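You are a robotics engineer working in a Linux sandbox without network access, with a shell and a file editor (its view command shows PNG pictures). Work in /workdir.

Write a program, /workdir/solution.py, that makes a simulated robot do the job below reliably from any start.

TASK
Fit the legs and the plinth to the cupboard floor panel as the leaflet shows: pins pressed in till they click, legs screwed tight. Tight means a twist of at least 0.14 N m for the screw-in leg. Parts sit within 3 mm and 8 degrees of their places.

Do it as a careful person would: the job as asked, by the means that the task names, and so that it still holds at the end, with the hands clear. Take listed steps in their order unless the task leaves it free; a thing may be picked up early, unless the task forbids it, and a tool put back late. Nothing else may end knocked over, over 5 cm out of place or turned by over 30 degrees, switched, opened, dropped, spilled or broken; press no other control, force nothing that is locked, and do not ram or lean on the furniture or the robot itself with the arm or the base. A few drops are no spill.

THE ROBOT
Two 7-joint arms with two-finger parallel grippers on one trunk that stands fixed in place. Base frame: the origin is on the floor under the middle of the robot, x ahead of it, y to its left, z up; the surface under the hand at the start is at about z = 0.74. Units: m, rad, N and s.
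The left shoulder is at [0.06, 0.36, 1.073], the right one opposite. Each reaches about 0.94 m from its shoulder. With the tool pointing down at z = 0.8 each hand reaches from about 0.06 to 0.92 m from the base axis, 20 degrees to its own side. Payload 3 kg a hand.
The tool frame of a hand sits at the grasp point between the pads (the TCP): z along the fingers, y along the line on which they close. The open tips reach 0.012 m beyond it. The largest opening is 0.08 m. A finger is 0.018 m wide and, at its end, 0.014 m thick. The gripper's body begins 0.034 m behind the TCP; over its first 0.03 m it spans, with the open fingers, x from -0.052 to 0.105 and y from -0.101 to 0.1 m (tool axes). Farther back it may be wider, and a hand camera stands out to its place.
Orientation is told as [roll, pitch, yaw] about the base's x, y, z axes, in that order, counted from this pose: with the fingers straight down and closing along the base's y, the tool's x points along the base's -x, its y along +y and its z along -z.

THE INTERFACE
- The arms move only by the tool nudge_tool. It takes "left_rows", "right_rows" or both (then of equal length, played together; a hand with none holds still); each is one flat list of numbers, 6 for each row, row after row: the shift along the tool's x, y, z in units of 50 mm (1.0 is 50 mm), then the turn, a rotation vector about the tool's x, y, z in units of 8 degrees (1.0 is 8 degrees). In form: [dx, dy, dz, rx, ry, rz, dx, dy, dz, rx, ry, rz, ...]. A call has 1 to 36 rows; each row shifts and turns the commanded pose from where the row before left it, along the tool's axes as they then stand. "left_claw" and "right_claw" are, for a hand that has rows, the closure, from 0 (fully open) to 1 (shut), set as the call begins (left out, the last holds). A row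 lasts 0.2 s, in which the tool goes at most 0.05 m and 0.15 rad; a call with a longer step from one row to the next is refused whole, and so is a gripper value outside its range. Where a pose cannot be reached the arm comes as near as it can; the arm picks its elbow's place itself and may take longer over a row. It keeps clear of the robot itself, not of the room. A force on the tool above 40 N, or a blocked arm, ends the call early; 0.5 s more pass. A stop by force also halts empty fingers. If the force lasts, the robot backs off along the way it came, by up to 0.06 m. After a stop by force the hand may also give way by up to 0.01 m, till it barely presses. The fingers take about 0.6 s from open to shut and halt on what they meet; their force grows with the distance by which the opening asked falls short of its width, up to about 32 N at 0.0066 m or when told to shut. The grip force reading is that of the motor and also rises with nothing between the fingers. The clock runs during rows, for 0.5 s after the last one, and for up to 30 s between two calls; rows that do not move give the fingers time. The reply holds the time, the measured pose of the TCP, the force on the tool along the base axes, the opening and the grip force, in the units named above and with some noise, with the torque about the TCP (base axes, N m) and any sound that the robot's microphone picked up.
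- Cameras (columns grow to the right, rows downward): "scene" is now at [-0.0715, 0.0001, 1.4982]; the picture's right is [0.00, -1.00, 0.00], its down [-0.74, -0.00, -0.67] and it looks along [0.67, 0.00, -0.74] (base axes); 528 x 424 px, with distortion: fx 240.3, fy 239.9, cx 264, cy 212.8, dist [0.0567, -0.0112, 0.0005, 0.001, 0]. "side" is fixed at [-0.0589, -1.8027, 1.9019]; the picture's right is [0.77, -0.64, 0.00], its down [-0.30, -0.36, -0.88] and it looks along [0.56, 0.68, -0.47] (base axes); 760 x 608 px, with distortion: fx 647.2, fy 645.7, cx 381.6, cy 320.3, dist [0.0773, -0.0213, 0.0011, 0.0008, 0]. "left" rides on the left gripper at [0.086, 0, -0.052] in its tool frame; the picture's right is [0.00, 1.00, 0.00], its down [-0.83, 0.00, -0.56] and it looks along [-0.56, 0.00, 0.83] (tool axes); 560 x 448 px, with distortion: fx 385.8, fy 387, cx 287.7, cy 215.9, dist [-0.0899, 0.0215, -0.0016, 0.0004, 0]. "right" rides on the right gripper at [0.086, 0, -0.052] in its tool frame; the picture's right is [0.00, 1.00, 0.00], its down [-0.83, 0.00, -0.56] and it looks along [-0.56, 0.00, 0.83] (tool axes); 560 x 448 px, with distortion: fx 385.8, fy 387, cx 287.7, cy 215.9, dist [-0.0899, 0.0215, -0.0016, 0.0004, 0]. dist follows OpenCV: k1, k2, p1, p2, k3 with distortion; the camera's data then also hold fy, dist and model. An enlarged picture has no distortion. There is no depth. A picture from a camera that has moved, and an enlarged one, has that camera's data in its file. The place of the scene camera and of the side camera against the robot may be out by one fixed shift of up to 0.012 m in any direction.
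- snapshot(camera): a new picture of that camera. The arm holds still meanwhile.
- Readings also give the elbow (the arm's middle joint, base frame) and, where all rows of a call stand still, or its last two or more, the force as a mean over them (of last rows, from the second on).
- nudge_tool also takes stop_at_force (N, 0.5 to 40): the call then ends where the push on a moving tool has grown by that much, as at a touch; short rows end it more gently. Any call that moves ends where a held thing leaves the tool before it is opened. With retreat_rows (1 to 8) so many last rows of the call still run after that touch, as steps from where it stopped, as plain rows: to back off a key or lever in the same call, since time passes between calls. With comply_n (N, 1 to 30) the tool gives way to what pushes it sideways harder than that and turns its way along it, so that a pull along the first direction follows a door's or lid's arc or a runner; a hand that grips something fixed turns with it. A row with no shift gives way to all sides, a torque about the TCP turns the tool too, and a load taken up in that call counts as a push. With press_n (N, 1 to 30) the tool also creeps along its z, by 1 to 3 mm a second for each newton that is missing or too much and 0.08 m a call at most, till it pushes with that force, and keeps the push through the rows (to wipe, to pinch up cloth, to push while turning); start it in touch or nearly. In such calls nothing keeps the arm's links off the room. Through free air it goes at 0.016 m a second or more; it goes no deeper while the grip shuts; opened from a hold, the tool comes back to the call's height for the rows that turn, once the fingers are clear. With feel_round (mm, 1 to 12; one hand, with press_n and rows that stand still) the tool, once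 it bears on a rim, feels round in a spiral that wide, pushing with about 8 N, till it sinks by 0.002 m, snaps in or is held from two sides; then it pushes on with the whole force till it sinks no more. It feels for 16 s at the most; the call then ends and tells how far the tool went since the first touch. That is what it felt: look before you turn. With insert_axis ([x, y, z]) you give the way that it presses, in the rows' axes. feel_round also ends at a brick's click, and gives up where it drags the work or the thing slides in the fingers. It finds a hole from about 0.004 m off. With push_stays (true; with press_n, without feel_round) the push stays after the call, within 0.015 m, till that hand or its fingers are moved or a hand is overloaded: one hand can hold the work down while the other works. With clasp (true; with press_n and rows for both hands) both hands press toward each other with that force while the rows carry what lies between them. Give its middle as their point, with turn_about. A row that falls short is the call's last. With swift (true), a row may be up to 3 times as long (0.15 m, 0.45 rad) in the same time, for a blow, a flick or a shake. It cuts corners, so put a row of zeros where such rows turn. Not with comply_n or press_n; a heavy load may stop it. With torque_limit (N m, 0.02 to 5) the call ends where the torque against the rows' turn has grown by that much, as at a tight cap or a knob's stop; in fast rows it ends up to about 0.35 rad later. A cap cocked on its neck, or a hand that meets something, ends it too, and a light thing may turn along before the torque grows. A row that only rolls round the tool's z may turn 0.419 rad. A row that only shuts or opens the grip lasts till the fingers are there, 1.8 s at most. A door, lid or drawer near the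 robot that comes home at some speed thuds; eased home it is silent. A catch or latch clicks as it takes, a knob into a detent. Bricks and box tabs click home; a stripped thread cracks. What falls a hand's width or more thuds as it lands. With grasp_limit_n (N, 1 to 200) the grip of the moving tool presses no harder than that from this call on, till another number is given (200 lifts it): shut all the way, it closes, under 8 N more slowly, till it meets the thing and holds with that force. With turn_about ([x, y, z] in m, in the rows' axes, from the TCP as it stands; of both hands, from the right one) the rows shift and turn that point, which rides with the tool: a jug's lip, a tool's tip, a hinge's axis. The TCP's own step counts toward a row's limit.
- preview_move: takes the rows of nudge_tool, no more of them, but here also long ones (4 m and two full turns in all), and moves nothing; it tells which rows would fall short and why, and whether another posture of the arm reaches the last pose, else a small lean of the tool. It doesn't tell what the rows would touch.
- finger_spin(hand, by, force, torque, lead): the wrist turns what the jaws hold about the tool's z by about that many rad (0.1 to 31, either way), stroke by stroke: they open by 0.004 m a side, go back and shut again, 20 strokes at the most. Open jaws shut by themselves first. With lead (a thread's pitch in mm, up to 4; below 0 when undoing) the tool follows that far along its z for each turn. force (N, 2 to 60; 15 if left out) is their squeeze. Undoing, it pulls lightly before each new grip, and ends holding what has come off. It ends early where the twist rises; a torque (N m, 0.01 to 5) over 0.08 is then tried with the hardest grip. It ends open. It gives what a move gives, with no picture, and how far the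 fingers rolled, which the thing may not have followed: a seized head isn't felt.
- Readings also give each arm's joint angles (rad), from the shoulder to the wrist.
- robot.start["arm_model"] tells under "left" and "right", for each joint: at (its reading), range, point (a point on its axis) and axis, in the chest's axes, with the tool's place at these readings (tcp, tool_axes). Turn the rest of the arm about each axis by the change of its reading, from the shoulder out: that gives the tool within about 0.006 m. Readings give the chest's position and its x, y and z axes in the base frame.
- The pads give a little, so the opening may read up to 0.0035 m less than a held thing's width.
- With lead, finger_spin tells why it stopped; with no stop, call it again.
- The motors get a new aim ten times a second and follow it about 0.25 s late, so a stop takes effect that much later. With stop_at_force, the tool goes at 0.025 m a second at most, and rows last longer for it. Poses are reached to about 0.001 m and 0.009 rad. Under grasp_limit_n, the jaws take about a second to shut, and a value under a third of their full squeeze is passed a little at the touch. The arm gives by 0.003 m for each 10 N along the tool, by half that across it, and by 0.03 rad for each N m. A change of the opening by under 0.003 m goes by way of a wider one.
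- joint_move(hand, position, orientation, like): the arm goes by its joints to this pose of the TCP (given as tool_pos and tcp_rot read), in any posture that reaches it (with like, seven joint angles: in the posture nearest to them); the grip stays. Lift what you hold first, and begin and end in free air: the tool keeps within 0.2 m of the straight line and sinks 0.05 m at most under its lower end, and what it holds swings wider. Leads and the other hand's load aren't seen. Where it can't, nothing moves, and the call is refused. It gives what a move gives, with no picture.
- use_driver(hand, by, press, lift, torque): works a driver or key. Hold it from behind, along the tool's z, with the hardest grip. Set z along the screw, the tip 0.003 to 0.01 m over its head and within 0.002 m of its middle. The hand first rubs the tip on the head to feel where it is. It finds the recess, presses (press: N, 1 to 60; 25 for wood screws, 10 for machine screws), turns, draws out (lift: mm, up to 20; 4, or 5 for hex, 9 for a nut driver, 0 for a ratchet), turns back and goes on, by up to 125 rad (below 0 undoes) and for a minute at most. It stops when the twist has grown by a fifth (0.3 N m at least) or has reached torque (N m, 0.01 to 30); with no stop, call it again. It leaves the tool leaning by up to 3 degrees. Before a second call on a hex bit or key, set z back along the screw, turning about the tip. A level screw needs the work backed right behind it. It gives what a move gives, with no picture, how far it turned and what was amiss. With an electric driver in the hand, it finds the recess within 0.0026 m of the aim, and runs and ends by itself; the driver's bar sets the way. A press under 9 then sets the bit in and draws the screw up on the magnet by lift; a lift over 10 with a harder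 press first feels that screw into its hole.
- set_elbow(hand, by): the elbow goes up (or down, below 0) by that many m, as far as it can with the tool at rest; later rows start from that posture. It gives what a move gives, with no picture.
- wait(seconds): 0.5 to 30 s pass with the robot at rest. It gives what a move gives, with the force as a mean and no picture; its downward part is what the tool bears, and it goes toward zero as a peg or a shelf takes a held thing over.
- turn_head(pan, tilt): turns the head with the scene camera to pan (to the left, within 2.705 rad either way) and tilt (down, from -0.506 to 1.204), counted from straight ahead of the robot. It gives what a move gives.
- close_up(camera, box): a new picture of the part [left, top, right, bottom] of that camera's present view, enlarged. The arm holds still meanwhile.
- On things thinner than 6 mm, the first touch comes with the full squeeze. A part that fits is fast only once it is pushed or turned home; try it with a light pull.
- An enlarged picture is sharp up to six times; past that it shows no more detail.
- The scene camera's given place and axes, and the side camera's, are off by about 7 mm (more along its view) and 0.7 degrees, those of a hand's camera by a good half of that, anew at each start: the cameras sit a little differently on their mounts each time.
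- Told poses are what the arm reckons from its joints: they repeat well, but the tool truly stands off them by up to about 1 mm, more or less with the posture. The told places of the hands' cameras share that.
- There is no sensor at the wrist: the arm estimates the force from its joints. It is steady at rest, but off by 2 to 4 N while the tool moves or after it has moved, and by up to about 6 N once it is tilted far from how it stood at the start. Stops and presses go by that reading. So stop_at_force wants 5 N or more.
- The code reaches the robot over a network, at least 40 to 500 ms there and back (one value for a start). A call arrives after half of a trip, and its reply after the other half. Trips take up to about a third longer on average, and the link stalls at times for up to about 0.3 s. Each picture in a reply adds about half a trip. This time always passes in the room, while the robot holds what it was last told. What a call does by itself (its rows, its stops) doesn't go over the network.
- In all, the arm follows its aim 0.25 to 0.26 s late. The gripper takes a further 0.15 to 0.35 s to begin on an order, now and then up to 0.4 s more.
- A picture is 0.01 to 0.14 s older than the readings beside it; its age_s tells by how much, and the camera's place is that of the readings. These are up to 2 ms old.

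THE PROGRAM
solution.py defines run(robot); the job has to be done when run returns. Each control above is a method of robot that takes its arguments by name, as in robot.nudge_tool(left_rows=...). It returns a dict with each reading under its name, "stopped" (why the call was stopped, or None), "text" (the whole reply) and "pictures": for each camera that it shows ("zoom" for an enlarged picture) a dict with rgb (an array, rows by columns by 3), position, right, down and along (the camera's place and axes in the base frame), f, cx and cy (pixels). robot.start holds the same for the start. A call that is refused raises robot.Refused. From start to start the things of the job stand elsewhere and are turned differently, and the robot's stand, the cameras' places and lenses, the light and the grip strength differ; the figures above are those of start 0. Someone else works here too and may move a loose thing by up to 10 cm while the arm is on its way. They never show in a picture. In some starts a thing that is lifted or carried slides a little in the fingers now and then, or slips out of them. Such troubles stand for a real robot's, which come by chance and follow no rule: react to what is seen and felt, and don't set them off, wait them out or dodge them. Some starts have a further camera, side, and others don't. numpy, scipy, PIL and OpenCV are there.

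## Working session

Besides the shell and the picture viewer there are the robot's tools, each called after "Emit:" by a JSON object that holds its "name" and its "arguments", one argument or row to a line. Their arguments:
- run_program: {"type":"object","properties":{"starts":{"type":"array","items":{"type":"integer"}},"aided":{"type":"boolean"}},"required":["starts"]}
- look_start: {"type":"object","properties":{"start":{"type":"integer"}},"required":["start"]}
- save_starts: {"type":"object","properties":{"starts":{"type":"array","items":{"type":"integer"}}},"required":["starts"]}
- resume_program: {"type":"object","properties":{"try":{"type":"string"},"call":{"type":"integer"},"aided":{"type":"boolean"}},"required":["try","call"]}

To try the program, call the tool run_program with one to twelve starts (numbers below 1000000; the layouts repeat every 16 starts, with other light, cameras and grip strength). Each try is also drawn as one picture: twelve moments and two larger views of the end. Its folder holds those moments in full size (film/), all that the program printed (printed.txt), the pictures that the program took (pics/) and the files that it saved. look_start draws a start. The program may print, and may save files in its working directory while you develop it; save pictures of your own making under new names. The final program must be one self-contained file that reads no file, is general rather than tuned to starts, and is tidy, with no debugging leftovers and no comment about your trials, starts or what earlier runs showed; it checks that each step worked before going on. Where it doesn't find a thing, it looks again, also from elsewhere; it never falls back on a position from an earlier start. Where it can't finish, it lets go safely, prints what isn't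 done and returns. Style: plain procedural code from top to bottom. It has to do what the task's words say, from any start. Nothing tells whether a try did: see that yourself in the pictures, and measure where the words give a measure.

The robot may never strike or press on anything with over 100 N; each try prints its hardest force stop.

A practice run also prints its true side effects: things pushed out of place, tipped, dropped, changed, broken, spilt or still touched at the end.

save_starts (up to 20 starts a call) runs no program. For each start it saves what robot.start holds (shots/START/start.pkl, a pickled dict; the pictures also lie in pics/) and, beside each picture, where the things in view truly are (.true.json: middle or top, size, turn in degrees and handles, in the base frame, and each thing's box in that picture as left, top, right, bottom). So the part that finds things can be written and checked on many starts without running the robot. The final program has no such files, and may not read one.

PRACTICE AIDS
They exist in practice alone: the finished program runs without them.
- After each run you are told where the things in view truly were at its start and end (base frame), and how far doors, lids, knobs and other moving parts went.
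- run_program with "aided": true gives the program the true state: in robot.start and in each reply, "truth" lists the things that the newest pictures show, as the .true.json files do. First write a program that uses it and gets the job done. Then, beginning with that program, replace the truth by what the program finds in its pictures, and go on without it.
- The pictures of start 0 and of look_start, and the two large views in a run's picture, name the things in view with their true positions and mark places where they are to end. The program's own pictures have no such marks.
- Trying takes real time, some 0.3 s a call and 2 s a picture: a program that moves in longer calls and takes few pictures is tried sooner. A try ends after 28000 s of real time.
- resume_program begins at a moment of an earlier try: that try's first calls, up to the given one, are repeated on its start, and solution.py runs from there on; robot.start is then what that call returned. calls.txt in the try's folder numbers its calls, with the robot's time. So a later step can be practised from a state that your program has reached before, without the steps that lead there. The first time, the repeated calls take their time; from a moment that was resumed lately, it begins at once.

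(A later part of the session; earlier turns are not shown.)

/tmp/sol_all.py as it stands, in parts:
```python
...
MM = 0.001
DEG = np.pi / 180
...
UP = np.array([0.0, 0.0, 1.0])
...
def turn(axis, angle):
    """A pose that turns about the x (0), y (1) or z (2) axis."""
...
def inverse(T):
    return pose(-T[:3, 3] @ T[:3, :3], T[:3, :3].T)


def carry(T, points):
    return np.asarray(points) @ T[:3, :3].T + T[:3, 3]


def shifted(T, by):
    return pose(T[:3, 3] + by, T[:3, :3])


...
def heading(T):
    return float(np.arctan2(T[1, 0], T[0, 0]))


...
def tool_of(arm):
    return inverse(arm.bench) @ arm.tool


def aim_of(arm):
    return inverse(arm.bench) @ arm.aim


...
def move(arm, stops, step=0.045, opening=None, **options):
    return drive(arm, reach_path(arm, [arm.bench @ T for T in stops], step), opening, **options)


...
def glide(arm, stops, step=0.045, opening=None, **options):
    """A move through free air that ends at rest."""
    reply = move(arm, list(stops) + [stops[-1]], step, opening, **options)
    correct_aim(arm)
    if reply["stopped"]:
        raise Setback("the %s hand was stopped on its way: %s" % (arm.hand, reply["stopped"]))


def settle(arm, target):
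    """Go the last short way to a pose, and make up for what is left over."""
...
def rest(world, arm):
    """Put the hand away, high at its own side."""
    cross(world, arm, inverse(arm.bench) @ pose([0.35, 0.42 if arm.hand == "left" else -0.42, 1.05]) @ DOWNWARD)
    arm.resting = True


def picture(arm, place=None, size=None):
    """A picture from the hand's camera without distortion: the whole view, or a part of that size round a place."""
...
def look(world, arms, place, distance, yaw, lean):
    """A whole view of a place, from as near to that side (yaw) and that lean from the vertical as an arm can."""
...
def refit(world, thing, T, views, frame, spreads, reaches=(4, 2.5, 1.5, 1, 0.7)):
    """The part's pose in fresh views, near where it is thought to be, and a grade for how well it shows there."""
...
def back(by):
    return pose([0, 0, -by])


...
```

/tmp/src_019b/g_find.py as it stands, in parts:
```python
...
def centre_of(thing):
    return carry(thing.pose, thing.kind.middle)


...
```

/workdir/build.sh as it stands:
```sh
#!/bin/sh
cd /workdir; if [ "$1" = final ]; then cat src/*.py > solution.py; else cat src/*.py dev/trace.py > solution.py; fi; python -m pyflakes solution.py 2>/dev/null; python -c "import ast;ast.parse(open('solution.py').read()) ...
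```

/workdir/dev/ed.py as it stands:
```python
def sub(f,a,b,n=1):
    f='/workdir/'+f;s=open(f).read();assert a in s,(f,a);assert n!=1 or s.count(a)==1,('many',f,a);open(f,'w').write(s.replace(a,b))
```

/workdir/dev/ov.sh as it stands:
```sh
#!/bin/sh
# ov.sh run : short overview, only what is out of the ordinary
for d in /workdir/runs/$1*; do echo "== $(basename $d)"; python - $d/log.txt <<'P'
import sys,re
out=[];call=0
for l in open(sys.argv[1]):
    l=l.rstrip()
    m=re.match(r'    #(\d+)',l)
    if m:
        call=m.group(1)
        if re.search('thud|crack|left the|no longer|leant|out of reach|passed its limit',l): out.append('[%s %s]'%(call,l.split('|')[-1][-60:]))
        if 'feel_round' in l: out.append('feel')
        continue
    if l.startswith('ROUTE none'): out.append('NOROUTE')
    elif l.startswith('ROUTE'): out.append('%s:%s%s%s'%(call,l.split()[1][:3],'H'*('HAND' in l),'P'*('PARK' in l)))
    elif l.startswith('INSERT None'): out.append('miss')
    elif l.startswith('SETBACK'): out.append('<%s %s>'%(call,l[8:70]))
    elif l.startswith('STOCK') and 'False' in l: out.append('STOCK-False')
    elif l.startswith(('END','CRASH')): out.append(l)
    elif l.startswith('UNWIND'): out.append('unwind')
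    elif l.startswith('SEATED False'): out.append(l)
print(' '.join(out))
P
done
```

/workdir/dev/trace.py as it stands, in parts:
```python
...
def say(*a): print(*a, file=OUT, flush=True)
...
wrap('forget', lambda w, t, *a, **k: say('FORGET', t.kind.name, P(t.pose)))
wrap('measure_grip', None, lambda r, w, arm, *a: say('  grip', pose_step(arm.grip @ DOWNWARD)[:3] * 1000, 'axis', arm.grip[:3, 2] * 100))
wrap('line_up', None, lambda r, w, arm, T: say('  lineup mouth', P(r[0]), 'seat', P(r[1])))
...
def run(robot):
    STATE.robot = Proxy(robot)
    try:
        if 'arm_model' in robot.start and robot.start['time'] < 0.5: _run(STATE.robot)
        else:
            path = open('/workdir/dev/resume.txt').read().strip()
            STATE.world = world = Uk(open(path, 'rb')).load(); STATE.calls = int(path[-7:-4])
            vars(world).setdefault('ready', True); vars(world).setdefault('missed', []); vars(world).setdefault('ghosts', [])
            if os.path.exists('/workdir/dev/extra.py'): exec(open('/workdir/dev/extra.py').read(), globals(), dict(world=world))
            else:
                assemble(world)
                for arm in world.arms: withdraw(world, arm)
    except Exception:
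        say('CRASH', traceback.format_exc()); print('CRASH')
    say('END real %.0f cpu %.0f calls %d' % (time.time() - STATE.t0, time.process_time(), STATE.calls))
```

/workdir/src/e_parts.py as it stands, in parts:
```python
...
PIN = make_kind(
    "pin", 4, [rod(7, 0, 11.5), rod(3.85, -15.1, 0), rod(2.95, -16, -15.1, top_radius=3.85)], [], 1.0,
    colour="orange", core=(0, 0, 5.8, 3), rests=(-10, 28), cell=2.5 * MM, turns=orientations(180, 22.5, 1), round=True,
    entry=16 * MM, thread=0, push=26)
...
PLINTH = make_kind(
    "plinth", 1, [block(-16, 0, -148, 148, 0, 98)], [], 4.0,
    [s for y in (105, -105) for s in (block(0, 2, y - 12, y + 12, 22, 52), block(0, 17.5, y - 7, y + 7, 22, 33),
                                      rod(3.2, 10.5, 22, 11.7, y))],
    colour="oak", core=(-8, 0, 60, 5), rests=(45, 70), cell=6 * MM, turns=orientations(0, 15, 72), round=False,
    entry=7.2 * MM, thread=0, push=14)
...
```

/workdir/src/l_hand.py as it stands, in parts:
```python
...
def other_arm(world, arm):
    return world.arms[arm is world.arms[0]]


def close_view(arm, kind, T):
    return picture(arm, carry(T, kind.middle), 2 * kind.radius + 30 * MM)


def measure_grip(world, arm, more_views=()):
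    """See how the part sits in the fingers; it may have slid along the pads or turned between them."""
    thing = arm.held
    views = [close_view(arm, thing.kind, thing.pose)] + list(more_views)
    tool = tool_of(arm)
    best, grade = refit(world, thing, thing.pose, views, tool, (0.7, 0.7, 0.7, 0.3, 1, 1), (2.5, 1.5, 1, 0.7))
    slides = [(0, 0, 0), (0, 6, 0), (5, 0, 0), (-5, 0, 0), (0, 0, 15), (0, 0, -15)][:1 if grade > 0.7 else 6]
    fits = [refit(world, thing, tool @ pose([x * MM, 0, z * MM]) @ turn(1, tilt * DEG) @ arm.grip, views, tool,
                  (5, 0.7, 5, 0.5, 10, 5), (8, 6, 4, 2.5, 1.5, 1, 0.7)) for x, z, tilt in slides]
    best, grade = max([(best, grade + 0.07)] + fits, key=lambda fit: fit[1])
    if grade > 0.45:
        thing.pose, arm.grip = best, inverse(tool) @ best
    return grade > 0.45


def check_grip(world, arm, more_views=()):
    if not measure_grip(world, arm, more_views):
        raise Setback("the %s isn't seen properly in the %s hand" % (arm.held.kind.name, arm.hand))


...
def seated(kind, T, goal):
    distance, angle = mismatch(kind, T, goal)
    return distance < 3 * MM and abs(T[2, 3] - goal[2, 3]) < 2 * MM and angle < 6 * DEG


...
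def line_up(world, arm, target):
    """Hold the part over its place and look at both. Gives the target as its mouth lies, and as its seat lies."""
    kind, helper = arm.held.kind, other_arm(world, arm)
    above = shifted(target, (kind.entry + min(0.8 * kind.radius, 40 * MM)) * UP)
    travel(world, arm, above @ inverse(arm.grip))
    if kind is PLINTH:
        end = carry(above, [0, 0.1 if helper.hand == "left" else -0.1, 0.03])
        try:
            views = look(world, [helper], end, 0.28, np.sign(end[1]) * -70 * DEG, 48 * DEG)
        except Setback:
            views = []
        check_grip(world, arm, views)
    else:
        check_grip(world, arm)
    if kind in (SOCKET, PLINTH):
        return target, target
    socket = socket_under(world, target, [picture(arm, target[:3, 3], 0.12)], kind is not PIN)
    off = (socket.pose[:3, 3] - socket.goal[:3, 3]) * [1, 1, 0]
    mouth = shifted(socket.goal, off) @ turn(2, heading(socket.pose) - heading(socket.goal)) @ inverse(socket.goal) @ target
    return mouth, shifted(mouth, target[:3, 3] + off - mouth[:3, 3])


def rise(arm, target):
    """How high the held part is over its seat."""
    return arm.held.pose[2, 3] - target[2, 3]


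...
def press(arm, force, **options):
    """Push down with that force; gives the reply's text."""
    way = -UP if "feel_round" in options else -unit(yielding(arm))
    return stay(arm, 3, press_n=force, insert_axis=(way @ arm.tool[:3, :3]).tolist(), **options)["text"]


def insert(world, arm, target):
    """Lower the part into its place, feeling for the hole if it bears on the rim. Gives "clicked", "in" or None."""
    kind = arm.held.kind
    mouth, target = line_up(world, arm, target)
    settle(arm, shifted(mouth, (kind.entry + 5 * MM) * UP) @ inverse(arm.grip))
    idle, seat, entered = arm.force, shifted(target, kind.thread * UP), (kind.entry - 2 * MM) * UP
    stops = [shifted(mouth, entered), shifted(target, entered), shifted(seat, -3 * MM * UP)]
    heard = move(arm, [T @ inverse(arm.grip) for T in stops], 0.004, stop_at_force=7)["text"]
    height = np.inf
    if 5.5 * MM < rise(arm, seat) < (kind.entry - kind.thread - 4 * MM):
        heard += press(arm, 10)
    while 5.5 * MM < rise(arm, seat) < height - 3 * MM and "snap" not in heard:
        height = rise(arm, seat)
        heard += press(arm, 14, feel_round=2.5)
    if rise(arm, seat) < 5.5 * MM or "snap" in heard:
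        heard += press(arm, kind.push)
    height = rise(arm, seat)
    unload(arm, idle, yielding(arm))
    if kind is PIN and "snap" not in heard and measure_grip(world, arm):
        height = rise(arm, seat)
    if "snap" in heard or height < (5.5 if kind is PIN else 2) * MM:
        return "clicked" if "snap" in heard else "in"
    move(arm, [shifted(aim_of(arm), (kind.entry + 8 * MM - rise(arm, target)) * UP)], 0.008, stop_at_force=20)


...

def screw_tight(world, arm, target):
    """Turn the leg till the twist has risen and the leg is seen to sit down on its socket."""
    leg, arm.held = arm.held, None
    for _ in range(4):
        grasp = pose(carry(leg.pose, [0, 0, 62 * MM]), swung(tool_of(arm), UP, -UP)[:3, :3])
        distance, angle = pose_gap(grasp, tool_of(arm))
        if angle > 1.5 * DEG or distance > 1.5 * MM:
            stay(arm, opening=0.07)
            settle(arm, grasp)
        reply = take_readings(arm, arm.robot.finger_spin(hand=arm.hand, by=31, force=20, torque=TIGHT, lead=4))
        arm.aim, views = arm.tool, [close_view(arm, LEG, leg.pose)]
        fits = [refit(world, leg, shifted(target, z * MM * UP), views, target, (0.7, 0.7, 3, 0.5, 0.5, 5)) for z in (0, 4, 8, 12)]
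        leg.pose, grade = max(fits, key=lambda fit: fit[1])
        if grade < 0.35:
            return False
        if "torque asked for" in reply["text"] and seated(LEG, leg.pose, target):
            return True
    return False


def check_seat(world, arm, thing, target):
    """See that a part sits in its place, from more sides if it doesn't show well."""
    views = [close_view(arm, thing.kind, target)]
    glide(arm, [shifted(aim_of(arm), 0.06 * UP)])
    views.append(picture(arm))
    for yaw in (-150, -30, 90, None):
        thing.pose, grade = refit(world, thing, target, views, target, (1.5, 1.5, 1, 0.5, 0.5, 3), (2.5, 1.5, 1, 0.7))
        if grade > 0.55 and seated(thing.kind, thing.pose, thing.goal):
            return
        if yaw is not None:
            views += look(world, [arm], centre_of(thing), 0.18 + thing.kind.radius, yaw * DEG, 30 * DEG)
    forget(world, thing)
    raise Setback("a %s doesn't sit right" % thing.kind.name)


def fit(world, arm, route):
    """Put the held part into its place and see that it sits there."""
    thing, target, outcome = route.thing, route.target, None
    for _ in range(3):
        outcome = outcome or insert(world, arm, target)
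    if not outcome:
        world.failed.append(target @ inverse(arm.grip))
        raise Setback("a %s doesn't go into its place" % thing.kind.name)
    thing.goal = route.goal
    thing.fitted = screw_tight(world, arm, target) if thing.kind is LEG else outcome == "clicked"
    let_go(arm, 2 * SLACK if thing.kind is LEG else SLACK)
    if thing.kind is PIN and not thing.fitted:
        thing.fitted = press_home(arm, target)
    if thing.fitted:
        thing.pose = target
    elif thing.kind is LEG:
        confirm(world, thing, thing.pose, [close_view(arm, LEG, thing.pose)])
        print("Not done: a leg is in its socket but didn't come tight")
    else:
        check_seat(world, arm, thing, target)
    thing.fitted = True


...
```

```bash
cd /workdir; cp -r src dev/src_023; cat > /tmp/e1.py <<'E'
import sys; sys.path.insert(0,'/workdir/dev')
from ed import sub
f='src/l_hand.py'
sub(f,'''def measure_grip(world, arm, more_views=()):
    """See how the part sits in the fingers; it may have slid along the pads or turned between them."""
    thing = arm.held
    views = [close_view(arm, thing.kind, thing.pose)] + list(more_views)
    tool = tool_of(arm)
    best, grade = refit(world, thing, thing.pose, views, tool, (0.7, 0.7, 0.7, 0.3, 1, 1), (2.5, 1.5, 1, 0.7))
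''','''def both_views(world, arm, kind, T):
    """A close view of the part, and what the other hand's camera shows if it has come to help."""
    helper = other_arm(world, arm)
    return [close_view(arm, kind, T)] + ([] if helper.resting else [picture(helper)])


def measure_grip(world, arm, pivot=1):
    """See how the part sits in the fingers; it may have slid along the pads or turned between them.

    One view tells little about depth, so it has to show a slide clearly. pivot: the turn (degrees) that is likely.
    """
    thing = arm.held
    views, tool = both_views(world, arm, thing.kind, thing.pose), tool_of(arm)
    best, grade = refit(world, thing, thing.pose, views, tool @ back(-8 * MM), (0.7, 0.7, 0.7, 0.3, pivot, 1),
                        (4, 2.5, 1.5, 1, 0.7)[pivot < 5:])
''')
sub(f,'''max([(best, grade + 0.07)] + fits''','''max([(best, grade + 0.07 * (len(views) == 1))] + fits''')
sub(f,'''def check_grip(world, arm, more_views=()):
    if not measure_grip(world, arm, more_views):''','''def check_grip(world, arm):
    if not measure_grip(world, arm):''')
sub(f,'''        try:
            views = look(world, [helper], end, 0.28, np.sign(end[1]) * -70 * DEG, 48 * DEG)
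        except Setback:
            views = []
        check_grip(world, arm, views)
    else:
        check_grip(world, arm)
''','''        try:
            look(world, [helper], end, 0.28, np.sign(end[1]) * -70 * DEG, 48 * DEG)
        except Setback:
            rest(world, helper)
    check_grip(world, arm)
''')
sub(f,'distance < 3 * MM and abs(T[2, 3]','distance < 2.3 * MM and abs(T[2, 3]')
sub(f,'''def insert(world, arm, target):
    """Lower the part into its place, feeling for the hole if it bears on the rim. Gives "clicked", "in" or None."""
    kind = arm.held.kind
    mouth, target = line_up(world, arm, target)
    settle(arm, shifted(mouth, (kind.entry + 5 * MM) * UP) @ inverse(arm.grip))
    idle, seat, entered = arm.force, shifted(target, kind.thread * UP), (kind.entry - 2 * MM) * UP
    stops = [shifted(mouth, entered), shifted(target, entered), shifted(seat, -3 * MM * UP)]
    heard = move(arm, [T @ inverse(arm.grip) for T in stops], 0.004, stop_at_force=7)["text"]
    height = np.inf
''','''def lower_in(arm, mouth, target):
    """Lower the part till it bears on something. Gives the reply's text and the force that was read in free air.

    A pin would turn between the pads if its tip were dragged, so it hops about on the socket's tab to find the hole.
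    """
    kind, facing = arm.held.kind, turn(2, heading(tool_of(arm)))
    entered = (kind.entry - 2 * MM) * UP
    stops = [shifted(mouth, entered), shifted(target, entered), shifted(target, (kind.thread - 3 * MM) * UP)]
    for x, y in ((0, 0), (1.5, 0), (-1.5, 0), (0, 1.5), (0, -1.5), (3, 0), (-3, 0)):
        aside = carry(facing, [x * MM, y * MM, 0])
        if x or y:
            move(arm, [shifted(aim_of(arm), 6 * MM * UP)])
        settle(arm, shifted(mouth, aside + (kind.entry + 5 * MM) * UP) @ inverse(arm.grip))
        idle = arm.force
        heard = move(arm, [shifted(T, aside) @ inverse(arm.grip) for T in stops], 0.004, stop_at_force=7)["text"]
        if kind is not PIN or rise(arm, target) < entered[2]:
            break
    return heard, idle


def insert(world, arm, target):
    """Put the part into its place, feeling for the hole if it bears on the rim. Gives "clicked", "in" or None."""
    kind = arm.held.kind
    mouth, target = line_up(world, arm, target)
    heard, idle = lower_in(arm, mouth, target)
    seat, height = shifted(target, kind.thread * UP), kind.entry + MM if kind is PIN else np.inf
''')
sub(f,'''    if kind is PIN and "snap" not in heard and measure_grip(world, arm):''','''    if kind is PIN and "snap" not in heard and measure_grip(world, arm, pivot=10):''')
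sub(f,'''def screw_tight(world, arm, target):''','''def slide_home(world, arm, target):
    """Slide the plinth lengthwise into its place; the clips that hold it turn on their sockets."""
    for _ in range(3):
        off = (carry(target, PLINTH.middle) - centre_of(arm.held))[1] if measure_grip(world, arm) else 0
        if abs(off) < 0.8 * MM:
            return
        move(arm, [shifted(aim_of(arm), [0, off, 0])], 0.002, stop_at_force=10)


def screw_tight(world, arm, target):''')
sub(f,'''    views = [close_view(arm, thing.kind, target)]
    glide(arm, [shifted(aim_of(arm), 0.06 * UP)])''','''    views = both_views(world, arm, thing.kind, target)
    glide(arm, [shifted(aim_of(arm), 0.06 * UP)])''')
sub(f,'''    thing.goal = route.goal
''','''    if thing.kind is PLINTH:
        slide_home(world, arm, target)
    thing.goal = route.goal
''')
E
python /tmp/e1.py; sed -n '/^def insert/,/^def press_home/p' src/l_hand.py; cat dev/ed.py; sed -n 1,265p src/g_find.py | grep -n "def " 
```

```text
def insert(world, arm, target):
    """Put the part into its place, feeling for the hole if it bears on the rim. Gives "clicked", "in" or None."""
    kind = arm.held.kind
    mouth, target = line_up(world, arm, target)
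    heard, idle = lower_in(arm, mouth, target)
    seat, height = shifted(target, kind.thread * UP), kind.entry + MM if kind is PIN else np.inf
    if 5.5 * MM < rise(arm, seat) < (kind.entry - kind.thread - 4 * MM):
        heard += press(arm, 10)
    while 5.5 * MM < rise(arm, seat) < height - 3 * MM and "snap" not in heard:
        height = rise(arm, seat)
        heard += press(arm, 14, feel_round=2.5)
    if rise(arm, seat) < 5.5 * MM or "snap" in heard:
        heard += press(arm, kind.push)
    height = rise(arm, seat)
    unload(arm, idle, yielding(arm))
    if kind is PIN and "snap" not in heard and measure_grip(world, arm, pivot=10):
        height = rise(arm, seat)
    if "snap" in heard or height < (5.5 if kind is PIN else 2) * MM:
        return "clicked" if "snap" in heard else "in"
    move(arm, [shifted(aim_of(arm), (kind.entry + 8 * MM - rise(arm, target)) * UP)], 0.008, stop_at_force=20)


def press_home(arm, target):
def sub(f,a,b,n=1):
    f='/workdir/'+f;s=open(f).read();assert a in s,(f,a);assert n!=1 or s.count(a)==1,('many',f,a);open(f,'w').write(s.replace(a,b))
7:def colour_mask(tones, colour):
18:def window_mask(view, grid, colour):
33:def pixel_grid(columns, rows):
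37:def signed_gap(mask):
43:def ranges(scene, view, uv):
58:def centre_of(thing):
62:def screens_near(things, place, reach):
66:def windows_on(place, span, colour, views, things, count=6):
86:def outline_terms(kind, poses, windows):
105:def outline_match(gaps, shown, width=1.5):
111:def buried(kind, poses, rock):
116:def fit_outlines(kind, poses, windows, rock):
138:def mismatch(kind, A, B):
143:def likeness(kind, T, windows):
157:def lug_darkness(T, views):
170:def sighting(kind, T, windows, things, rock):
181:def best_sighting(kind, cores, views, things, rock, hints=()):
208:def core_places(kinds, views, things, floor, area):
239:def find_parts(world, kinds, views, area=WORK_AREA):
```

```bash
cd /workdir; cat > /tmp/e2.py <<'E'
import sys; sys.path.insert(0,'/workdir/dev')
from ed import sub
f='src/l_hand.py'
sub(f,'''    seat, height = shifted(target, kind.thread * UP), kind.entry + MM if kind is PIN else np.inf
    if 5.5 * MM < rise(arm, seat) < (kind.entry - kind.thread - 4 * MM):
        heard += press(arm, 10)
    while 5.5 * MM < rise(arm, seat) < height - 3 * MM and "snap" not in heard:
        height = rise(arm, seat)
        heard += press(arm, 14, feel_round=2.5)
''','''    seat, ceiling = shifted(target, kind.thread * UP), kind.entry - 2 * MM if kind is PIN else np.inf
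    if 5.5 * MM < rise(arm, seat) < (kind.entry - kind.thread - 4 * MM):
        heard += press(arm, 10)
    while 5.5 * MM < rise(arm, seat) < ceiling and "snap" not in heard:
        ceiling = rise(arm, seat) - 3 * MM
        heard += press(arm, 14, feel_round=2.5)
''')
sub('dev/trace.py',"lambda r, w, arm, *a: say('  grip'","lambda r, w, arm, *a, **k: say('  grip'")
E
python /tmp/e2.py; ./build.sh; ls runs/023_start30/dbg/state*; grep -c . runs/023_start30/calls.txt; sed -n 270,280p runs/023_start30/calls.txt | cut -c1-150
```

```text
2114 solution.py
runs/023_start30/dbg/state053.pkl
runs/023_start30/dbg/state080.pkl
runs/023_start30/dbg/state108.pkl
runs/023_start30/dbg/state134.pkl
runs/023_start30/dbg/state158.pkl
runs/023_start30/dbg/state184.pkl
runs/023_start30/dbg/state205.pkl
runs/023_start30/dbg/state224.pkl
runs/023_start30/dbg/state249.pkl
runs/023_start30/dbg/state277.pkl
runs/023_start30/dbg/state333.pkl
runs/023_start30/dbg/state361.pkl
runs/023_start30/dbg/state385.pkl
runs/023_start30/dbg/state411.pkl
runs/023_start30/dbg/state438.pkl
runs/023_start30/dbg/state460.pkl
runs/023_start30/dbg/state485.pkl
runs/023_start30/dbg/state518.pkl
runs/023_start30/dbg/state542.pkl
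runs/023_start30/dbg/state571.pkl
runs/023_start30/dbg/state598.pkl
631
270 590.8 s close_up
271 592.0 s nudge_tool
272 593.1 s nudge_tool
273 594.1 s nudge_tool
274 595.9 s nudge_tool
275 597.1 s nudge_tool
276 599.0 s nudge_tool
277 599.1 s close_up
278 603.0 s nudge_tool
279 609.9 s nudge_tool
280 610.0 s close_up
```

Emit:
{"name": "run_program", "arguments": {
  "starts": [30,16,17,18,19,20]
}}

```text
start 30: the program ran to its end; ended at 1364 s after 526 calls; force stops 0; side effects: none; picture: runs/024_start30/film.png
truly, at the start (base frame, m): leg socket middle [0.474, 0.336, 0.767], turned -86.0 degrees; leg socket middle [0.802, 0.35, 0.762], turned -89.0 degrees; leg socket middle [0.43, 0.049, 0.762], turned 93.0 degrees; leg socket middle [0.65, 0.23, 0.765], turned 68.0 degrees; grey ring clip middle [0.686, 0.333, 0.747], turned -101.0 degrees; grey ring clip middle [0.784, 0.258, 0.747], turned 42.0 degrees; short oak plinth middle [0.747, 0.03, 0.789], turned -90.0 degrees; orange locking pin middle [0.521, -0.134, 0.754], turned 176.0 degrees; orange locking pin middle [0.441, -0.06, 0.754], turned 117.0 degrees; orange locking pin middle [0.775, -0.215, 0.754], turned 156.0 degrees; orange locking pin middle [0.801, -0.051, 0.754], turned 171.0 degrees; screw-in leg middle [0.453, -0.141, 0.784], turned -111.0 degrees; screw-in leg middle [0.46, -0.275, 0.789], turned -90.0 degrees; screw-in leg middle [0.55, -0.188, 0.789], turned -90.0 degrees; screw-in leg middle [0.682, -0.31, 0.784], turned 2.0 degrees; oil bottle middle [0.621, -0.403, 0.753], turned -86.0 degrees
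truly, at the end (base frame, m): leg socket middle [0.539, 0.135, 0.769], turned -90.0 degrees; leg socket middle [0.643, 0.135, 0.769], turned 91.0 degrees; leg socket middle [0.643, -0.075, 0.769], turned 89.0 degrees; leg socket middle [0.54, -0.075, 0.769], turned -89.0 degrees; grey ring clip middle [0.519, 0.135, 0.77], turned -89.0 degrees; grey ring clip middle [0.518, -0.076, 0.77], turned -88.0 degrees; short oak plinth middle [0.48, 0.029, 0.807], turned -90.0 degrees; orange locking pin middle [0.567, -0.075, 0.761], turned -149.0 degrees; orange locking pin middle [0.616, 0.135, 0.761], turned -21.0 degrees; orange locking pin middle [0.616, -0.075, 0.762], turned 173.0 degrees; orange locking pin middle [0.567, 0.135, 0.762], turned 163.0 degrees; screw-in leg middle [0.653, 0.135, 0.814], turned -93.0 degrees; screw-in leg middle [0.53, 0.135, 0.814], turned 87.0 degrees; screw-in leg middle [0.653, -0.075, 0.814], turned -169.0 degrees; screw-in leg middle [0.53, -0.075, 0.814], turned 15.0 degrees; repair wax middle [0.46, -0.4, 0.751], turned -82.0 degrees

start 16: the program ran to its end; ended at 1545 s after 604 calls; force stops 0; side effects: none; picture: runs/024_start16/film.png
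truly, at the start (base frame, m): leg socket middle [0.475, 0.336, 0.767], turned -86.0 degrees; leg socket middle [0.448, 0.205, 0.768], turned -38.0 degrees; leg socket middle [0.583, 0.334, 0.767], turned -93.0 degrees; leg socket middle [0.657, 0.234, 0.764], turned 33.0 degrees; grey ring clip middle [0.718, 0.361, 0.747], turned -75.0 degrees; grey ring clip middle [0.778, 0.248, 0.747], turned -137.0 degrees; short oak plinth middle [0.747, 0.03, 0.789], turned -90.0 degrees; orange locking pin middle [0.713, -0.109, 0.747], turned -94.0 degrees; orange locking pin middle [0.835, 0.063, 0.754], turned 147.0 degrees; orange locking pin middle [0.465, -0.33, 0.754], turned 150.0 degrees; orange locking pin middle [0.773, -0.15, 0.754], turned 134.0 degrees; screw-in leg middle [0.439, -0.046, 0.784], turned -172.0 degrees; screw-in leg middle [0.46, -0.275, 0.789], turned -90.0 degrees; screw-in leg middle [0.435, 0.079, 0.784], turned 5.0 degrees; screw-in leg middle [0.608, -0.288, 0.784], turned 81.0 degrees; oil bottle middle [0.62, -0.403, 0.753], turned -86.0 degrees
truly, at the end (base frame, m): leg socket middle [0.539, -0.075, 0.769], turned -89.0 degrees; leg socket middle [0.643, -0.075, 0.769], turned 90.0 degrees; leg socket middle [0.644, 0.135, 0.769], turned 90.0 degrees; leg socket middle [0.539, 0.135, 0.769], turned -90.0 degrees; grey ring clip middle [0.518, 0.134, 0.77], turned -88.0 degrees; grey ring clip middle [0.518, -0.076, 0.77], turned -88.0 degrees; short oak plinth middle [0.48, 0.028, 0.807], turned -90.0 degrees; orange locking pin middle [0.567, 0.135, 0.761], turned -21.0 degrees; orange locking pin middle [0.616, -0.075, 0.761], turned -136.0 degrees; orange locking pin middle [0.567, -0.075, 0.762], turned -73.0 degrees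; screw-in leg middle [0.53, 0.135, 0.814], turned -130.0 degrees; screw-in leg middle [0.53, -0.075, 0.814], turned 43.0 degrees; screw-in leg middle [0.653, 0.135, 0.814], turned 48.0 degrees; screw-in leg middle [0.653, -0.075, 0.814], turned 88.0 degrees; repair wax middle [0.46, -0.4, 0.751], turned -82.0 degrees; peg carton middle [0.54, -0.4, 0.753], turned -95.0 degrees

start 17: the program ran to its end; ended at 1729 s after 736 calls; force stops 0; side effects: none; picture: runs/024_start17/film.png
truly, at the start (base frame, m): leg socket middle [0.525, 0.286, 0.767], turned -86.0 degrees; leg socket middle [0.479, 0.112, 0.765], turned -73.0 degrees; leg socket middle [0.832, 0.209, 0.762], turned 39.0 degrees; leg socket middle [0.594, 0.148, 0.769], turned -103.0 degrees; grey ring clip middle [0.855, 0.299, 0.747], turned -93.0 degrees; grey ring clip middle [0.73, 0.188, 0.747], turned -142.0 degrees; short oak plinth middle [0.797, -0.02, 0.789], turned -90.0 degrees; orange locking pin middle [0.707, -0.123, 0.759], turned -41.0 degrees; orange locking pin middle [0.837, -0.243, 0.754], turned -87.0 degrees; orange locking pin middle [0.695, -0.345, 0.754], turned -178.0 degrees; screw-in leg middle [0.459, -0.189, 0.784], turned -141.0 degrees; screw-in leg middle [0.812, -0.341, 0.784], turned 79.0 degrees; screw-in leg middle [0.681, -0.187, 0.784], turned 47.0 degrees; screw-in leg middle [0.6, -0.325, 0.789], turned -90.0 degrees; repair wax middle [0.51, -0.45, 0.751], turned -82.0 degrees; peg carton middle [0.59, -0.45, 0.753], turned -95.0 degrees
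truly, at the end (base frame, m): leg socket middle [0.694, 0.085, 0.769], turned 90.0 degrees; leg socket middle [0.589, -0.125, 0.769], turned -89.0 degrees; leg socket middle [0.694, -0.125, 0.769], turned 90.0 degrees; leg socket middle [0.589, 0.085, 0.769], turned -90.0 degrees; grey ring clip middle [0.567, -0.126, 0.77], turned -89.0 degrees; grey ring clip middle [0.567, 0.085, 0.77], turned 91.0 degrees; short oak plinth middle [0.529, -0.02, 0.807], turned -90.0 degrees; orange locking pin middle [0.617, -0.125, 0.761], turned -58.0 degrees; orange locking pin middle [0.617, 0.085, 0.762], turned 62.0 degrees; orange locking pin middle [0.666, -0.125, 0.761], turned 151.0 degrees; screw-in leg middle [0.58, -0.125, 0.814], turned -101.0 degrees; screw-in leg middle [0.58, 0.085, 0.814], turned 113.0 degrees; screw-in leg middle [0.703, 0.085, 0.814], turned 0.0 degrees; screw-in leg middle [0.703, -0.126, 0.814], turned -81.0 degrees; repair wax middle [0.51, -0.45, 0.751], turned -82.0 degrees; peg carton middle [0.59, -0.45, 0.753], turned -95.0 degrees
Setback: a leg isn't where it was
Setback: a clip has slipped out of the left hand

start 18: the program ran to its end; ended at 1232 s after 492 calls; force stops 0; side effects: none; picture: runs/024_start18/film.png
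truly, at the start (base frame, m): leg socket middle [0.475, 0.336, 0.767], turned -86.0 degrees; leg socket middle [0.437, 0.131, 0.767], turned -76.0 degrees; leg socket middle [0.583, 0.334, 0.767], turned -93.0 degrees; leg socket middle [0.582, 0.249, 0.767], turned -84.0 degrees; grey ring clip middle [0.767, 0.367, 0.747], turned 165.0 degrees; grey ring clip middle [0.766, 0.27, 0.747], turned -73.0 degrees; short oak plinth middle [0.747, 0.03, 0.789], turned -90.0 degrees; orange locking pin middle [0.77, -0.276, 0.754], turned 70.0 degrees; orange locking pin middle [0.702, 0.031, 0.754], turned -176.0 degrees; screw-in leg middle [0.46, -0.188, 0.789], turned -90.0 degrees; screw-in leg middle [0.46, -0.275, 0.789], turned -90.0 degrees; screw-in leg middle [0.442, -0.053, 0.784], turned 83.0 degrees; screw-in leg middle [0.634, -0.299, 0.784], turned 167.0 degrees; peg carton middle [0.54, -0.4, 0.753], turned -95.0 degrees; repair wax middle [0.46, -0.4, 0.751], turned -82.0 degrees; oil bottle middle [0.62, -0.403, 0.753], turned -86.0 degrees
truly, at the end (base frame, m): leg socket middle [0.643, -0.075, 0.769], turned 88.0 degrees; leg socket middle [0.539, -0.075, 0.769], turned -89.0 degrees; leg socket middle [0.643, 0.135, 0.769], turned 90.0 degrees; leg socket middle [0.539, 0.135, 0.769], turned -92.0 degrees; grey ring clip middle [0.519, 0.135, 0.77], turned -89.0 degrees; grey ring clip middle [0.518, -0.076, 0.77], turned -89.0 degrees; short oak plinth middle [0.482, 0.028, 0.807], turned -90.0 degrees; orange locking pin middle [0.616, -0.075, 0.761], turned 43.0 degrees; orange locking pin middle [0.567, -0.075, 0.761], turned -146.0 degrees; orange locking pin middle [0.567, 0.135, 0.761], turned -2.0 degrees; screw-in leg middle [0.53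, -0.075, 0.814], turned -48.0 degrees; screw-in leg middle [0.53, 0.135, 0.814], turned -99.0 degrees; screw-in leg middle [0.653, 0.135, 0.814], turned 123.0 degrees; screw-in leg middle [0.653, -0.076, 0.814], turned 173.0 degrees; repair wax middle [0.46, -0.4, 0.751], turned -82.0 degrees; peg carton middle [0.54, -0.4, 0.753], turned -95.0 degrees
truly, parts that move: spares box right front ear turns from 90 (shut) to 0 (open) degrees: -0 at the start, -0 to -0 on the way, -0 at the end

start 19: the program ran to its end; ended at 1406 s after 504 calls; force stops 0; side effects: none; picture: runs/024_start19/film.png
truly, at the start (base frame, m): leg socket middle [0.525, 0.286, 0.767], turned -86.0 degrees; leg socket middle [0.525, 0.197, 0.767], turned -95.0 degrees; leg socket middle [0.633, 0.284, 0.767], turned -93.0 degrees; leg socket middle [0.632, 0.199, 0.767], turned -84.0 degrees; grey ring clip middle [0.761, 0.229, 0.747], turned 131.0 degrees; grey ring clip middle [0.864, 0.205, 0.747], turned 180.0 degrees; short oak plinth middle [0.797, -0.02, 0.789], turned -90.0 degrees; orange locking pin middle [0.516, -0.32, 0.759], turned -9.0 degrees; orange locking pin middle [0.733, -0.196, 0.754], turned 71.0 degrees; orange locking pin middle [0.47, -0.101, 0.754], turned 24.0 degrees; screw-in leg middle [0.487, -0.159, 0.784], turned -171.0 degrees; screw-in leg middle [0.469, -0.038, 0.784], turned -107.0 degrees; screw-in leg middle [0.48, 0.065, 0.784], turned 50.0 degrees; screw-in leg middle [0.746, -0.341, 0.784], turned 99.0 degrees; peg carton middle [0.59, -0.45, 0.753], turned -95.0 degrees; repair wax middle [0.51, -0.45, 0.751], turned -82.0 degrees
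truly, at the end (base frame, m): leg socket middle [0.59, -0.125, 0.769], turned -90.0 degrees; leg socket middle [0.589, 0.085, 0.769], turned -90.0 degrees; leg socket middle [0.693, 0.085, 0.769], turned 90.0 degrees; leg socket middle [0.693, -0.125, 0.769], turned 90.0 degrees; grey ring clip middle [0.568, -0.125, 0.77], turned -88.0 degrees; grey ring clip middle [0.569, 0.085, 0.77], turned -88.0 degrees; short oak plinth middle [0.531, -0.021, 0.807], turned -90.0 degrees; orange locking pin middle [0.666, -0.125, 0.761], turned -42.0 degrees; orange locking pin middle [0.617, -0.125, 0.761], turned 161.0 degrees; orange locking pin middle [0.666, 0.085, 0.761], turned 151.0 degrees; screw-in leg middle [0.58, -0.125, 0.814], turned -130.0 degrees; screw-in leg middle [0.58, 0.085, 0.814], turned -72.0 degrees; screw-in leg middle [0.703, 0.085, 0.814], turned 90.0 degrees; screw-in leg middle [0.703, -0.126, 0.814], turned 113.0 degrees; repair wax middle [0.51, -0.45, 0.751], turned -82.0 degrees; peg carton middle [0.59, -0.45, 0.753], turned -95.0 degrees

start 20: the program ran to its end; ended at 1346 s after 538 calls; force stops 0; side effects: none; picture: runs/024_start20/film.png
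truly, at the start (base frame, m): leg socket middle [0.405, 0.201, 0.763], turned -162.0 degrees; leg socket middle [0.531, 0.108, 0.769], turned -47.0 degrees; leg socket middle [0.664, 0.158, 0.764], turned 65.0 degrees; leg socket middle [0.43, -0.048, 0.764], turned -142.0 degrees; grey ring clip middle [0.791, 0.16, 0.747], turned 57.0 degrees; grey ring clip middle [0.803, 0.28, 0.747], turned 104.0 degrees; short oak plinth middle [0.747, -0.07, 0.789], turned -90.0 degrees; orange locking pin middle [0.439, -0.435, 0.754], turned 107.0 degrees; orange locking pin middle [0.695, -0.244, 0.747], turned 175.0 degrees; orange locking pin middle [0.402, -0.265, 0.754], turned -9.0 degrees; orange locking pin middle [0.806, -0.009, 0.754], turned -172.0 degrees; screw-in leg middle [0.432, -0.181, 0.784], turned -56.0 degrees; screw-in leg middle [0.46, -0.375, 0.789], turned -90.0 degrees; screw-in leg middle [0.55, -0.288, 0.789], turned -90.0 degrees; screw-in leg middle [0.605, -0.37, 0.784], turned -51.0 degrees; peg carton middle [0.54, -0.5, 0.753], turned -95.0 degrees
truly, at the end (base frame, m): leg socket middle [0.539, -0.175, 0.769], turned -90.0 degrees; leg socket middle [0.539, 0.035, 0.769], turned -89.0 degrees; leg socket middle [0.644, 0.035, 0.769], turned 91.0 degrees; leg socket middle [0.643, -0.175, 0.769], turned 90.0 degrees; grey ring clip middle [0.519, 0.034, 0.77], turned -88.0 degrees; grey ring clip middle [0.518, -0.176, 0.77], turned -89.0 degrees; short oak plinth middle [0.481, -0.072, 0.807], turned -90.0 degrees; orange locking pin middle [0.616, -0.175, 0.762], turned -6.0 degrees; orange locking pin middle [0.567, -0.175, 0.762], turned -132.0 degrees; orange locking pin middle [0.616, 0.035, 0.761], turned 31.0 degrees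; orange locking pin middle [0.567, 0.035, 0.761], turned 168.0 degrees; screw-in leg middle [0.53, 0.035, 0.814], turned -16.0 degrees; screw-in leg middle [0.53, -0.175, 0.814], turned 36.0 degrees; screw-in leg middle [0.653, 0.035, 0.814], turned -76.0 degrees; screw-in leg middle [0.653, -0.175, 0.814], turned -39.0 degrees; repair wax middle [0.46, -0.5, 0.751], turned -82.0 degrees
```

```bash
cd /workdir; dev/ov.sh 024; for s in 16 18 20 30; do echo == $s; awk '/^ROUTE plinth/{buf=""} {buf=buf"\n"$0} END{print buf}' runs/024_start$s/log.txt | grep -E "refit|SEATED|held at|claw=0.0|claw=1.0|force=10|claw=0.7 " | cut -c1-150; done
```

```text
== 024_start16
52:soc 77:soc unwind 101:soc 127:soc unwind feel 158:pin feel 188:legP unwind 209:pin feel 233:pliP 251:pin miss feel 334:pinP 354:pinH unwind unwind feel 403:cli 426:cli unwind 451:leg feel 480:leg 514:leg 543:leg 566:pli unwind END real 1411 cpu 128 calls 604
== 024_start17
51:soc 75:soc feel miss feel 108:soc 131:legP unwind 155:pinP 176:soc 204:pin 231:pin miss feel 306:legP unwind <311 a leg isn't where it was> STOCK-False STOCK-False 328:pliP unwind 351:pin 387:pin unwind 416:cli [430 ng left the tool; the commanded pose is now the measured one] <430 a clip has slipped out of the left hand> STOCK-False STOCK-False 444:cli 470:pliP 491:cli 517:leg 559:leg 586:leg unwind NOROUTE unwind unwind unwind 671:leg 701:pli END real 1648 cpu 163 calls 736
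== 024_start18
52:soc 75:soc 98:soc 121:soc 144:pin 168:pin 206:pin unwind unwind feel 236:pliP 253:pin feel 286:cli 308:cli 335:leg 366:leg 397:leg unwind 427:leg unwind 459:pli END real 1261 cpu 108 calls 492
== 024_start19
51:soc 78:soc 101:soc 124:soc unwind feel 152:pin feel 177:pin feel 203:pinP 222:pin feel 251:pliP unwind 275:pin 302:cli 325:cli 350:leg unwind 393:leg 423:leg 449:leg 472:pli unwind END real 1361 cpu 124 calls 504
== 024_start20
53:soc 76:soc 100:soc unwind unwind 131:soc 156:pin feel 184:legP 202:pin feel 226:pliP 249:pin feel 274:pinP 292:pinH 331:cli 353:cli 379:leg feel 409:leg feel 442:leg 469:leg 499:pli unwind END real 1341 cpu 126 calls 538
== 024_start30
52:soc 78:soc feel 104:soc unwind 129:soc feel 153:pin unwind feel 179:pin 201:legP 221:pin feel 245:pliP unwind 266:pin feel 304:cli 329:pliP 350:cli 373:leg unwind feel 403:leg 435:leg 461:leg 486:pli END real 1272 cpu 114 calls 526
== 16
  refit plinth grade 0.91 (-60.2,259.5,-1.2 t0.1 y119.6) moved [ 0.2  0.1 -0.   0.   0.1 -0.1]
  refit plinth grade 0.90 (-60.2,259.7,-1.1 t0.1 y119.7) moved [-0.   0.   0.1  0.1 -0.   0.1]
    #574 1497s l nudge_ rows=1 claw=1.0 (-55.8,253.0,87.7 t0.2 y-150.4) F [0.8 1.2 0.7] o16.0  
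  refit plinth grade 0.94 (-60.1,260.0,60.1 t0.9 y119.7) moved [ 0.  -0.4  0.5 -0.  -1.  -0.1]
  refit plinth grade 0.96 (-60.2,260.0,59.0 t0.8 y119.8) moved [ 0.  -0.4  1.6 -0.  -0.9 -0.2]
    #581 1515s r nudge_ rows=15 claw=0.0 (-149.5,-205.8,234.3 t14.4 y-110.0) F [0.7 0.3 0.7] o80.2  
  refit plinth grade 0.91 (-111.1,1.8,46.3 t0.9 y-0.3) moved [ 0.4 -0.   0.4 -0.1  0.7  0.2]
  refit plinth grade 0.92 (-111.0,3.2,46.0 t1.2 y-0.2) moved [ 1.3  0.1  0.7 -0.1  0.9  0.1]
  held at (-112.8,2.0,-0.7 t0.4 y0.1)
  refit plinth grade 0.88 (-112.3,1.3,-0.6 t0.2 y0.3) moved [-0.1  0.1 -0.2 -0.  -0.2 -0.1]
  refit plinth grade 0.87 (-112.5,-0.3,-0.5 t0.2 y0.1) moved [-1.   0.  -0.2  0.  -0.6  0.1]
    #594 1529s l nudge_ rows=1 stop_at_force=10 (-120.2,-2.0,89.6 t0.2 y90.0) F [-0.5  1.9 -1.8] o16.0  
  refit plinth grade 0.88 (-112.2,-0.3,-0.3 t0.2 y0.2) moved [-0.1 -0.1  0.   0.   0.2  0.1]
  refit plinth grade 0.87 (-112.4,-2.1,-0.3 t0.3 y-0.0) moved [-1.2 -0.1  0.   0.1 -0.2  0.2]
    #597 1532s l nudge_ rows=2 claw=0.7 (-119.9,-2.0,89.6 t0.2 y90.0) F [-0.1  1.5  1.3] o23.9  
  refit plinth grade 0.85 (-112.2,-1.5,-0.5 t0.1 y0.1) moved [-0.9 -1.5 -0.5 -0.1  0.   0.1]
SEATED True plinth [-0.9 -1.5 -0.5 -0.1  0.   0.1]
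== 18
  refit plinth grade 0.88 (-60.3,258.6,-1.3 t0.1 y119.5) moved [ 0.2  0.3  0.  -0.1 -0.  -0.1]
  refit plinth grade 0.87 (-60.2,258.5,-1.3 t0.2 y119.6) moved [ 0.  -0.2 -0.1  0.1 -0.1  0.1]
    #468 1196s l nudge_ rows=1 claw=1.0 (-56.5,251.7,87.7 t0.3 y-150.5) F [-0.9 -1.9 -0.9] o16.0  
  refit plinth grade 0.94 (-60.1,258.8,59.9 t1.1 y119.7) moved [ 0.  -0.   0.7 -0.  -1.  -0.1]
  refit plinth grade 0.96 (-59.1,259.4,59.3 t1.7 y119.9) moved [ 0.  -0.1  1.3 -0.  -1.7 -0.3]
    #473 1210s r nudge_ rows=15 claw=0.0 (-149.6,-205.2,233.6 t13.9 y-109.8) F [ 0.9 -1.  -1.1] o80.0  
  refit plinth grade 0.91 (-111.2,1.5,46.3 t0.9 y-0.1) moved [ 0.1 -0.2  0.7 -0.   0.9  0.3]
  refit plinth grade 0.91 (-111.1,2.3,46.0 t1.0 y-0.0) moved [ 0.5 -0.1  1.  -0.   1.   0.2]
  held at (-111.7,-0.1,-1.0 t0.1 y-0.0)
  refit plinth grade 0.85 (-111.4,-0.1,-1.0 t0.2 y-0.1) moved [-0.2  0.   0.1 -0.   0.3  0. ]
  refit plinth grade 0.83 (-111.7,-2.1,-0.8 t0.3 y-0.2) moved [-1.7 -0.1 -0.1  0.  -0.1  0.2]
    #485 1220s l nudge_ rows=2 claw=0.7 (-118.9,-0.6,89.7 t0.5 y89.8) F [ 2.2 -0.4  0.9] o23.8  
  refit plinth grade 0.84 (-110.6,-1.5,-0.7 t0.2 y-0.1) moved [ 0.7 -1.5 -0.7 -0.2  0.1 -0.1]
SEATED True plinth [ 0.7 -1.5 -0.7 -0.2  0.1 -0.1]
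== 20
  refit plinth grade 0.87 (-58.6,260.8,-1.4 t0.0 y120.1) moved [ 0.1 -0.2  0.1 -0.   0.   0. ]
  refit plinth grade 0.87 (-58.8,260.7,-1.3 t0.1 y120.1) moved [-0.2 -0.1  0.1  0.   0.   0. ]
    #513 1310s l nudge_ rows=1 claw=1.0 (-54.4,253.6,87.7 t0.1 y-150.1) F [0.7 0.2 1.2] o15.8  
  refit plinth grade 0.88 (-57.9,261.2,60.0 t0.8 y120.0) moved [ 0.  -0.2  0.5 -0.  -0.8  0. ]
  refit plinth grade 0.90 (-57.1,261.7,59.0 t1.4 y120.3) moved [ 0.  -0.2  1.4 -0.  -1.4 -0.2]
    #518 1323s r nudge_ rows=15 claw=0.0 (-148.2,-205.2,234.6 t13.8 y-110.1) F [-0.4  0.1 -0.3] o79.9  
  refit plinth grade 0.88 (-111.2,0.3,46.8 t0.4 y-0.2) moved [ 0.5 -0.1  0.5 -0.1  0.5  0.2]
  refit plinth grade 0.88 (-111.0,1.7,46.5 t0.6 y-0.1) moved [ 1.4  0.   0.9 -0.1  0.7  0.1]
  held at (-110.6,0.1,-1.1 t0.2 y-0.1)
  refit plinth grade 0.82 (-110.6,-0.3,-1.1 t0.2 y-0.1) moved [-0.2  0.   0.1  0.   0.2 -0. ]
  refit plinth grade 0.80 (-110.9,-2.1,-1.0 t0.4 y-0.3) moved [-1.5 -0.1 -0.1  0.1 -0.1  0.1]
    #531 1334s l nudge_ rows=2 claw=0.7 (-118.8,-1.5,88.4 t0.2 y90.0) F [ 1.4  1.5 -1.1] o23.9  
  refit plinth grade 0.78 (-110.8,-1.5,-0.3 t0.0 y-0.0) moved [ 0.5 -1.5 -0.3  0.   0.  -0. ]
SEATED True plinth [ 0.5 -1.5 -0.3  0.   0.  -0. ]
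== 30
  refit plinth grade 0.91 (180.1,80.3,-17.4 t0.1 y180.0) moved [-0.2 -0.4  0.  -0.1  0.   0.1]
  refit plinth grade 0.91 (180.0,80.4,-17.4 t0.1 y180.0) moved [-0.1  0.2 -0.  -0.   0.1 -0. ]
    #496 1324s l nudge_ rows=1 claw=1.0 (188.2,80.9,71.9 t0.3 y-90.1) F [ 1.6 -0.9  0.7] o15.9  
  refit plinth grade 0.94 (180.8,82.5,43.5 t0.7 y179.8) moved [ 0.   0.6  0.7  0.  -0.7  0.2]
  refit plinth grade 0.95 (180.8,81.8,42.6 t0.2 y179.8) moved [ 0.1  0.6  1.6  0.  -0.2  0.2]
    #501 1339s r nudge_ rows=15 claw=0.0 (-150.7,-206.2,233.1 t13.8 y-110.2) F [ 0.  -2.5  2.1] o80.1  
  refit plinth grade 0.82 (-111.8,0.2,45.5 t0.4 y-0.4) moved [ 0.5  0.1  0.4 -0.2 -0.3  0.1]
  refit plinth grade 0.86 (-111.5,4.0,44.9 t0.3 y-0.2) moved [ 3.5  0.3  1.  -0.2  0.3 -0.1]
  held at (-111.6,-0.6,-0.7 t0.1 y-0.3)
  refit plinth grade 0.81 (-111.4,-0.2,-0.1 t0.2 y-0.2) moved [-0.   0.1 -0.3 -0.1  0.1 -0. ]
  refit plinth grade 0.82 (-111.7,-2.5,0.3 t0.4 y-0.4) moved [-1.6 -0.1 -0.7  0.  -0.3  0.1]
    #512 1348s l nudge_ rows=2 stop_at_force=10 (-119.3,-3.4,91.2 t0.6 y89.7) F [ 0.4 -1.  -3.5] o15.9  
  refit plinth grade 0.81 (-111.1,-0.6,0.5 t0.3 y-0.4) moved [ 0.3 -0.1 -0.  -0.   0.2  0.1]
  refit plinth grade 0.82 (-110.8,1.0,0.3 t0.2 y-0.3) moved [ 1.4  0.   0.2 -0.1  0.5 -0. ]
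    #515 1349s l nudge_ rows=1 stop_at_force=10 (-119.3,-3.4,91.2 t0.6 y89.7) F [-0.2 -0.8 -3.7] o15.9  
  refit plinth grade 0.81 (-110.8,1.0,0.2 t0.1 y-0.3) moved [ 0.  0. -0. -0. -0.  0.]
  refit plinth grade 0.81 (-110.7,1.0,0.2 t0.1 y-0.3) moved [ 0.1  0.  -0.  -0.  -0.   0. ]
    #518 1351s l nudge_ rows=1 stop_at_force=10 (-119.6,-4.2,91.4 t0.6 y89.7) F [ 1.5 -0.5 -3.9] o15.9  
    #519 1352s l nudge_ rows=2 claw=0.7 (-119.6,-4.2,91.9 t0.6 y89.7) F [ 0.8 -0.4 -0.3] o23.9  
  refit plinth grade 0.80 (-111.7,-1.1,-0.0 t0.1 y-0.3) moved [-0.4 -1.1 -0.  -0.1 -0.1 -0.3]
SEATED True plinth [-0.4 -1.1 -0.  -0.1 -0.1 -0.3]
```

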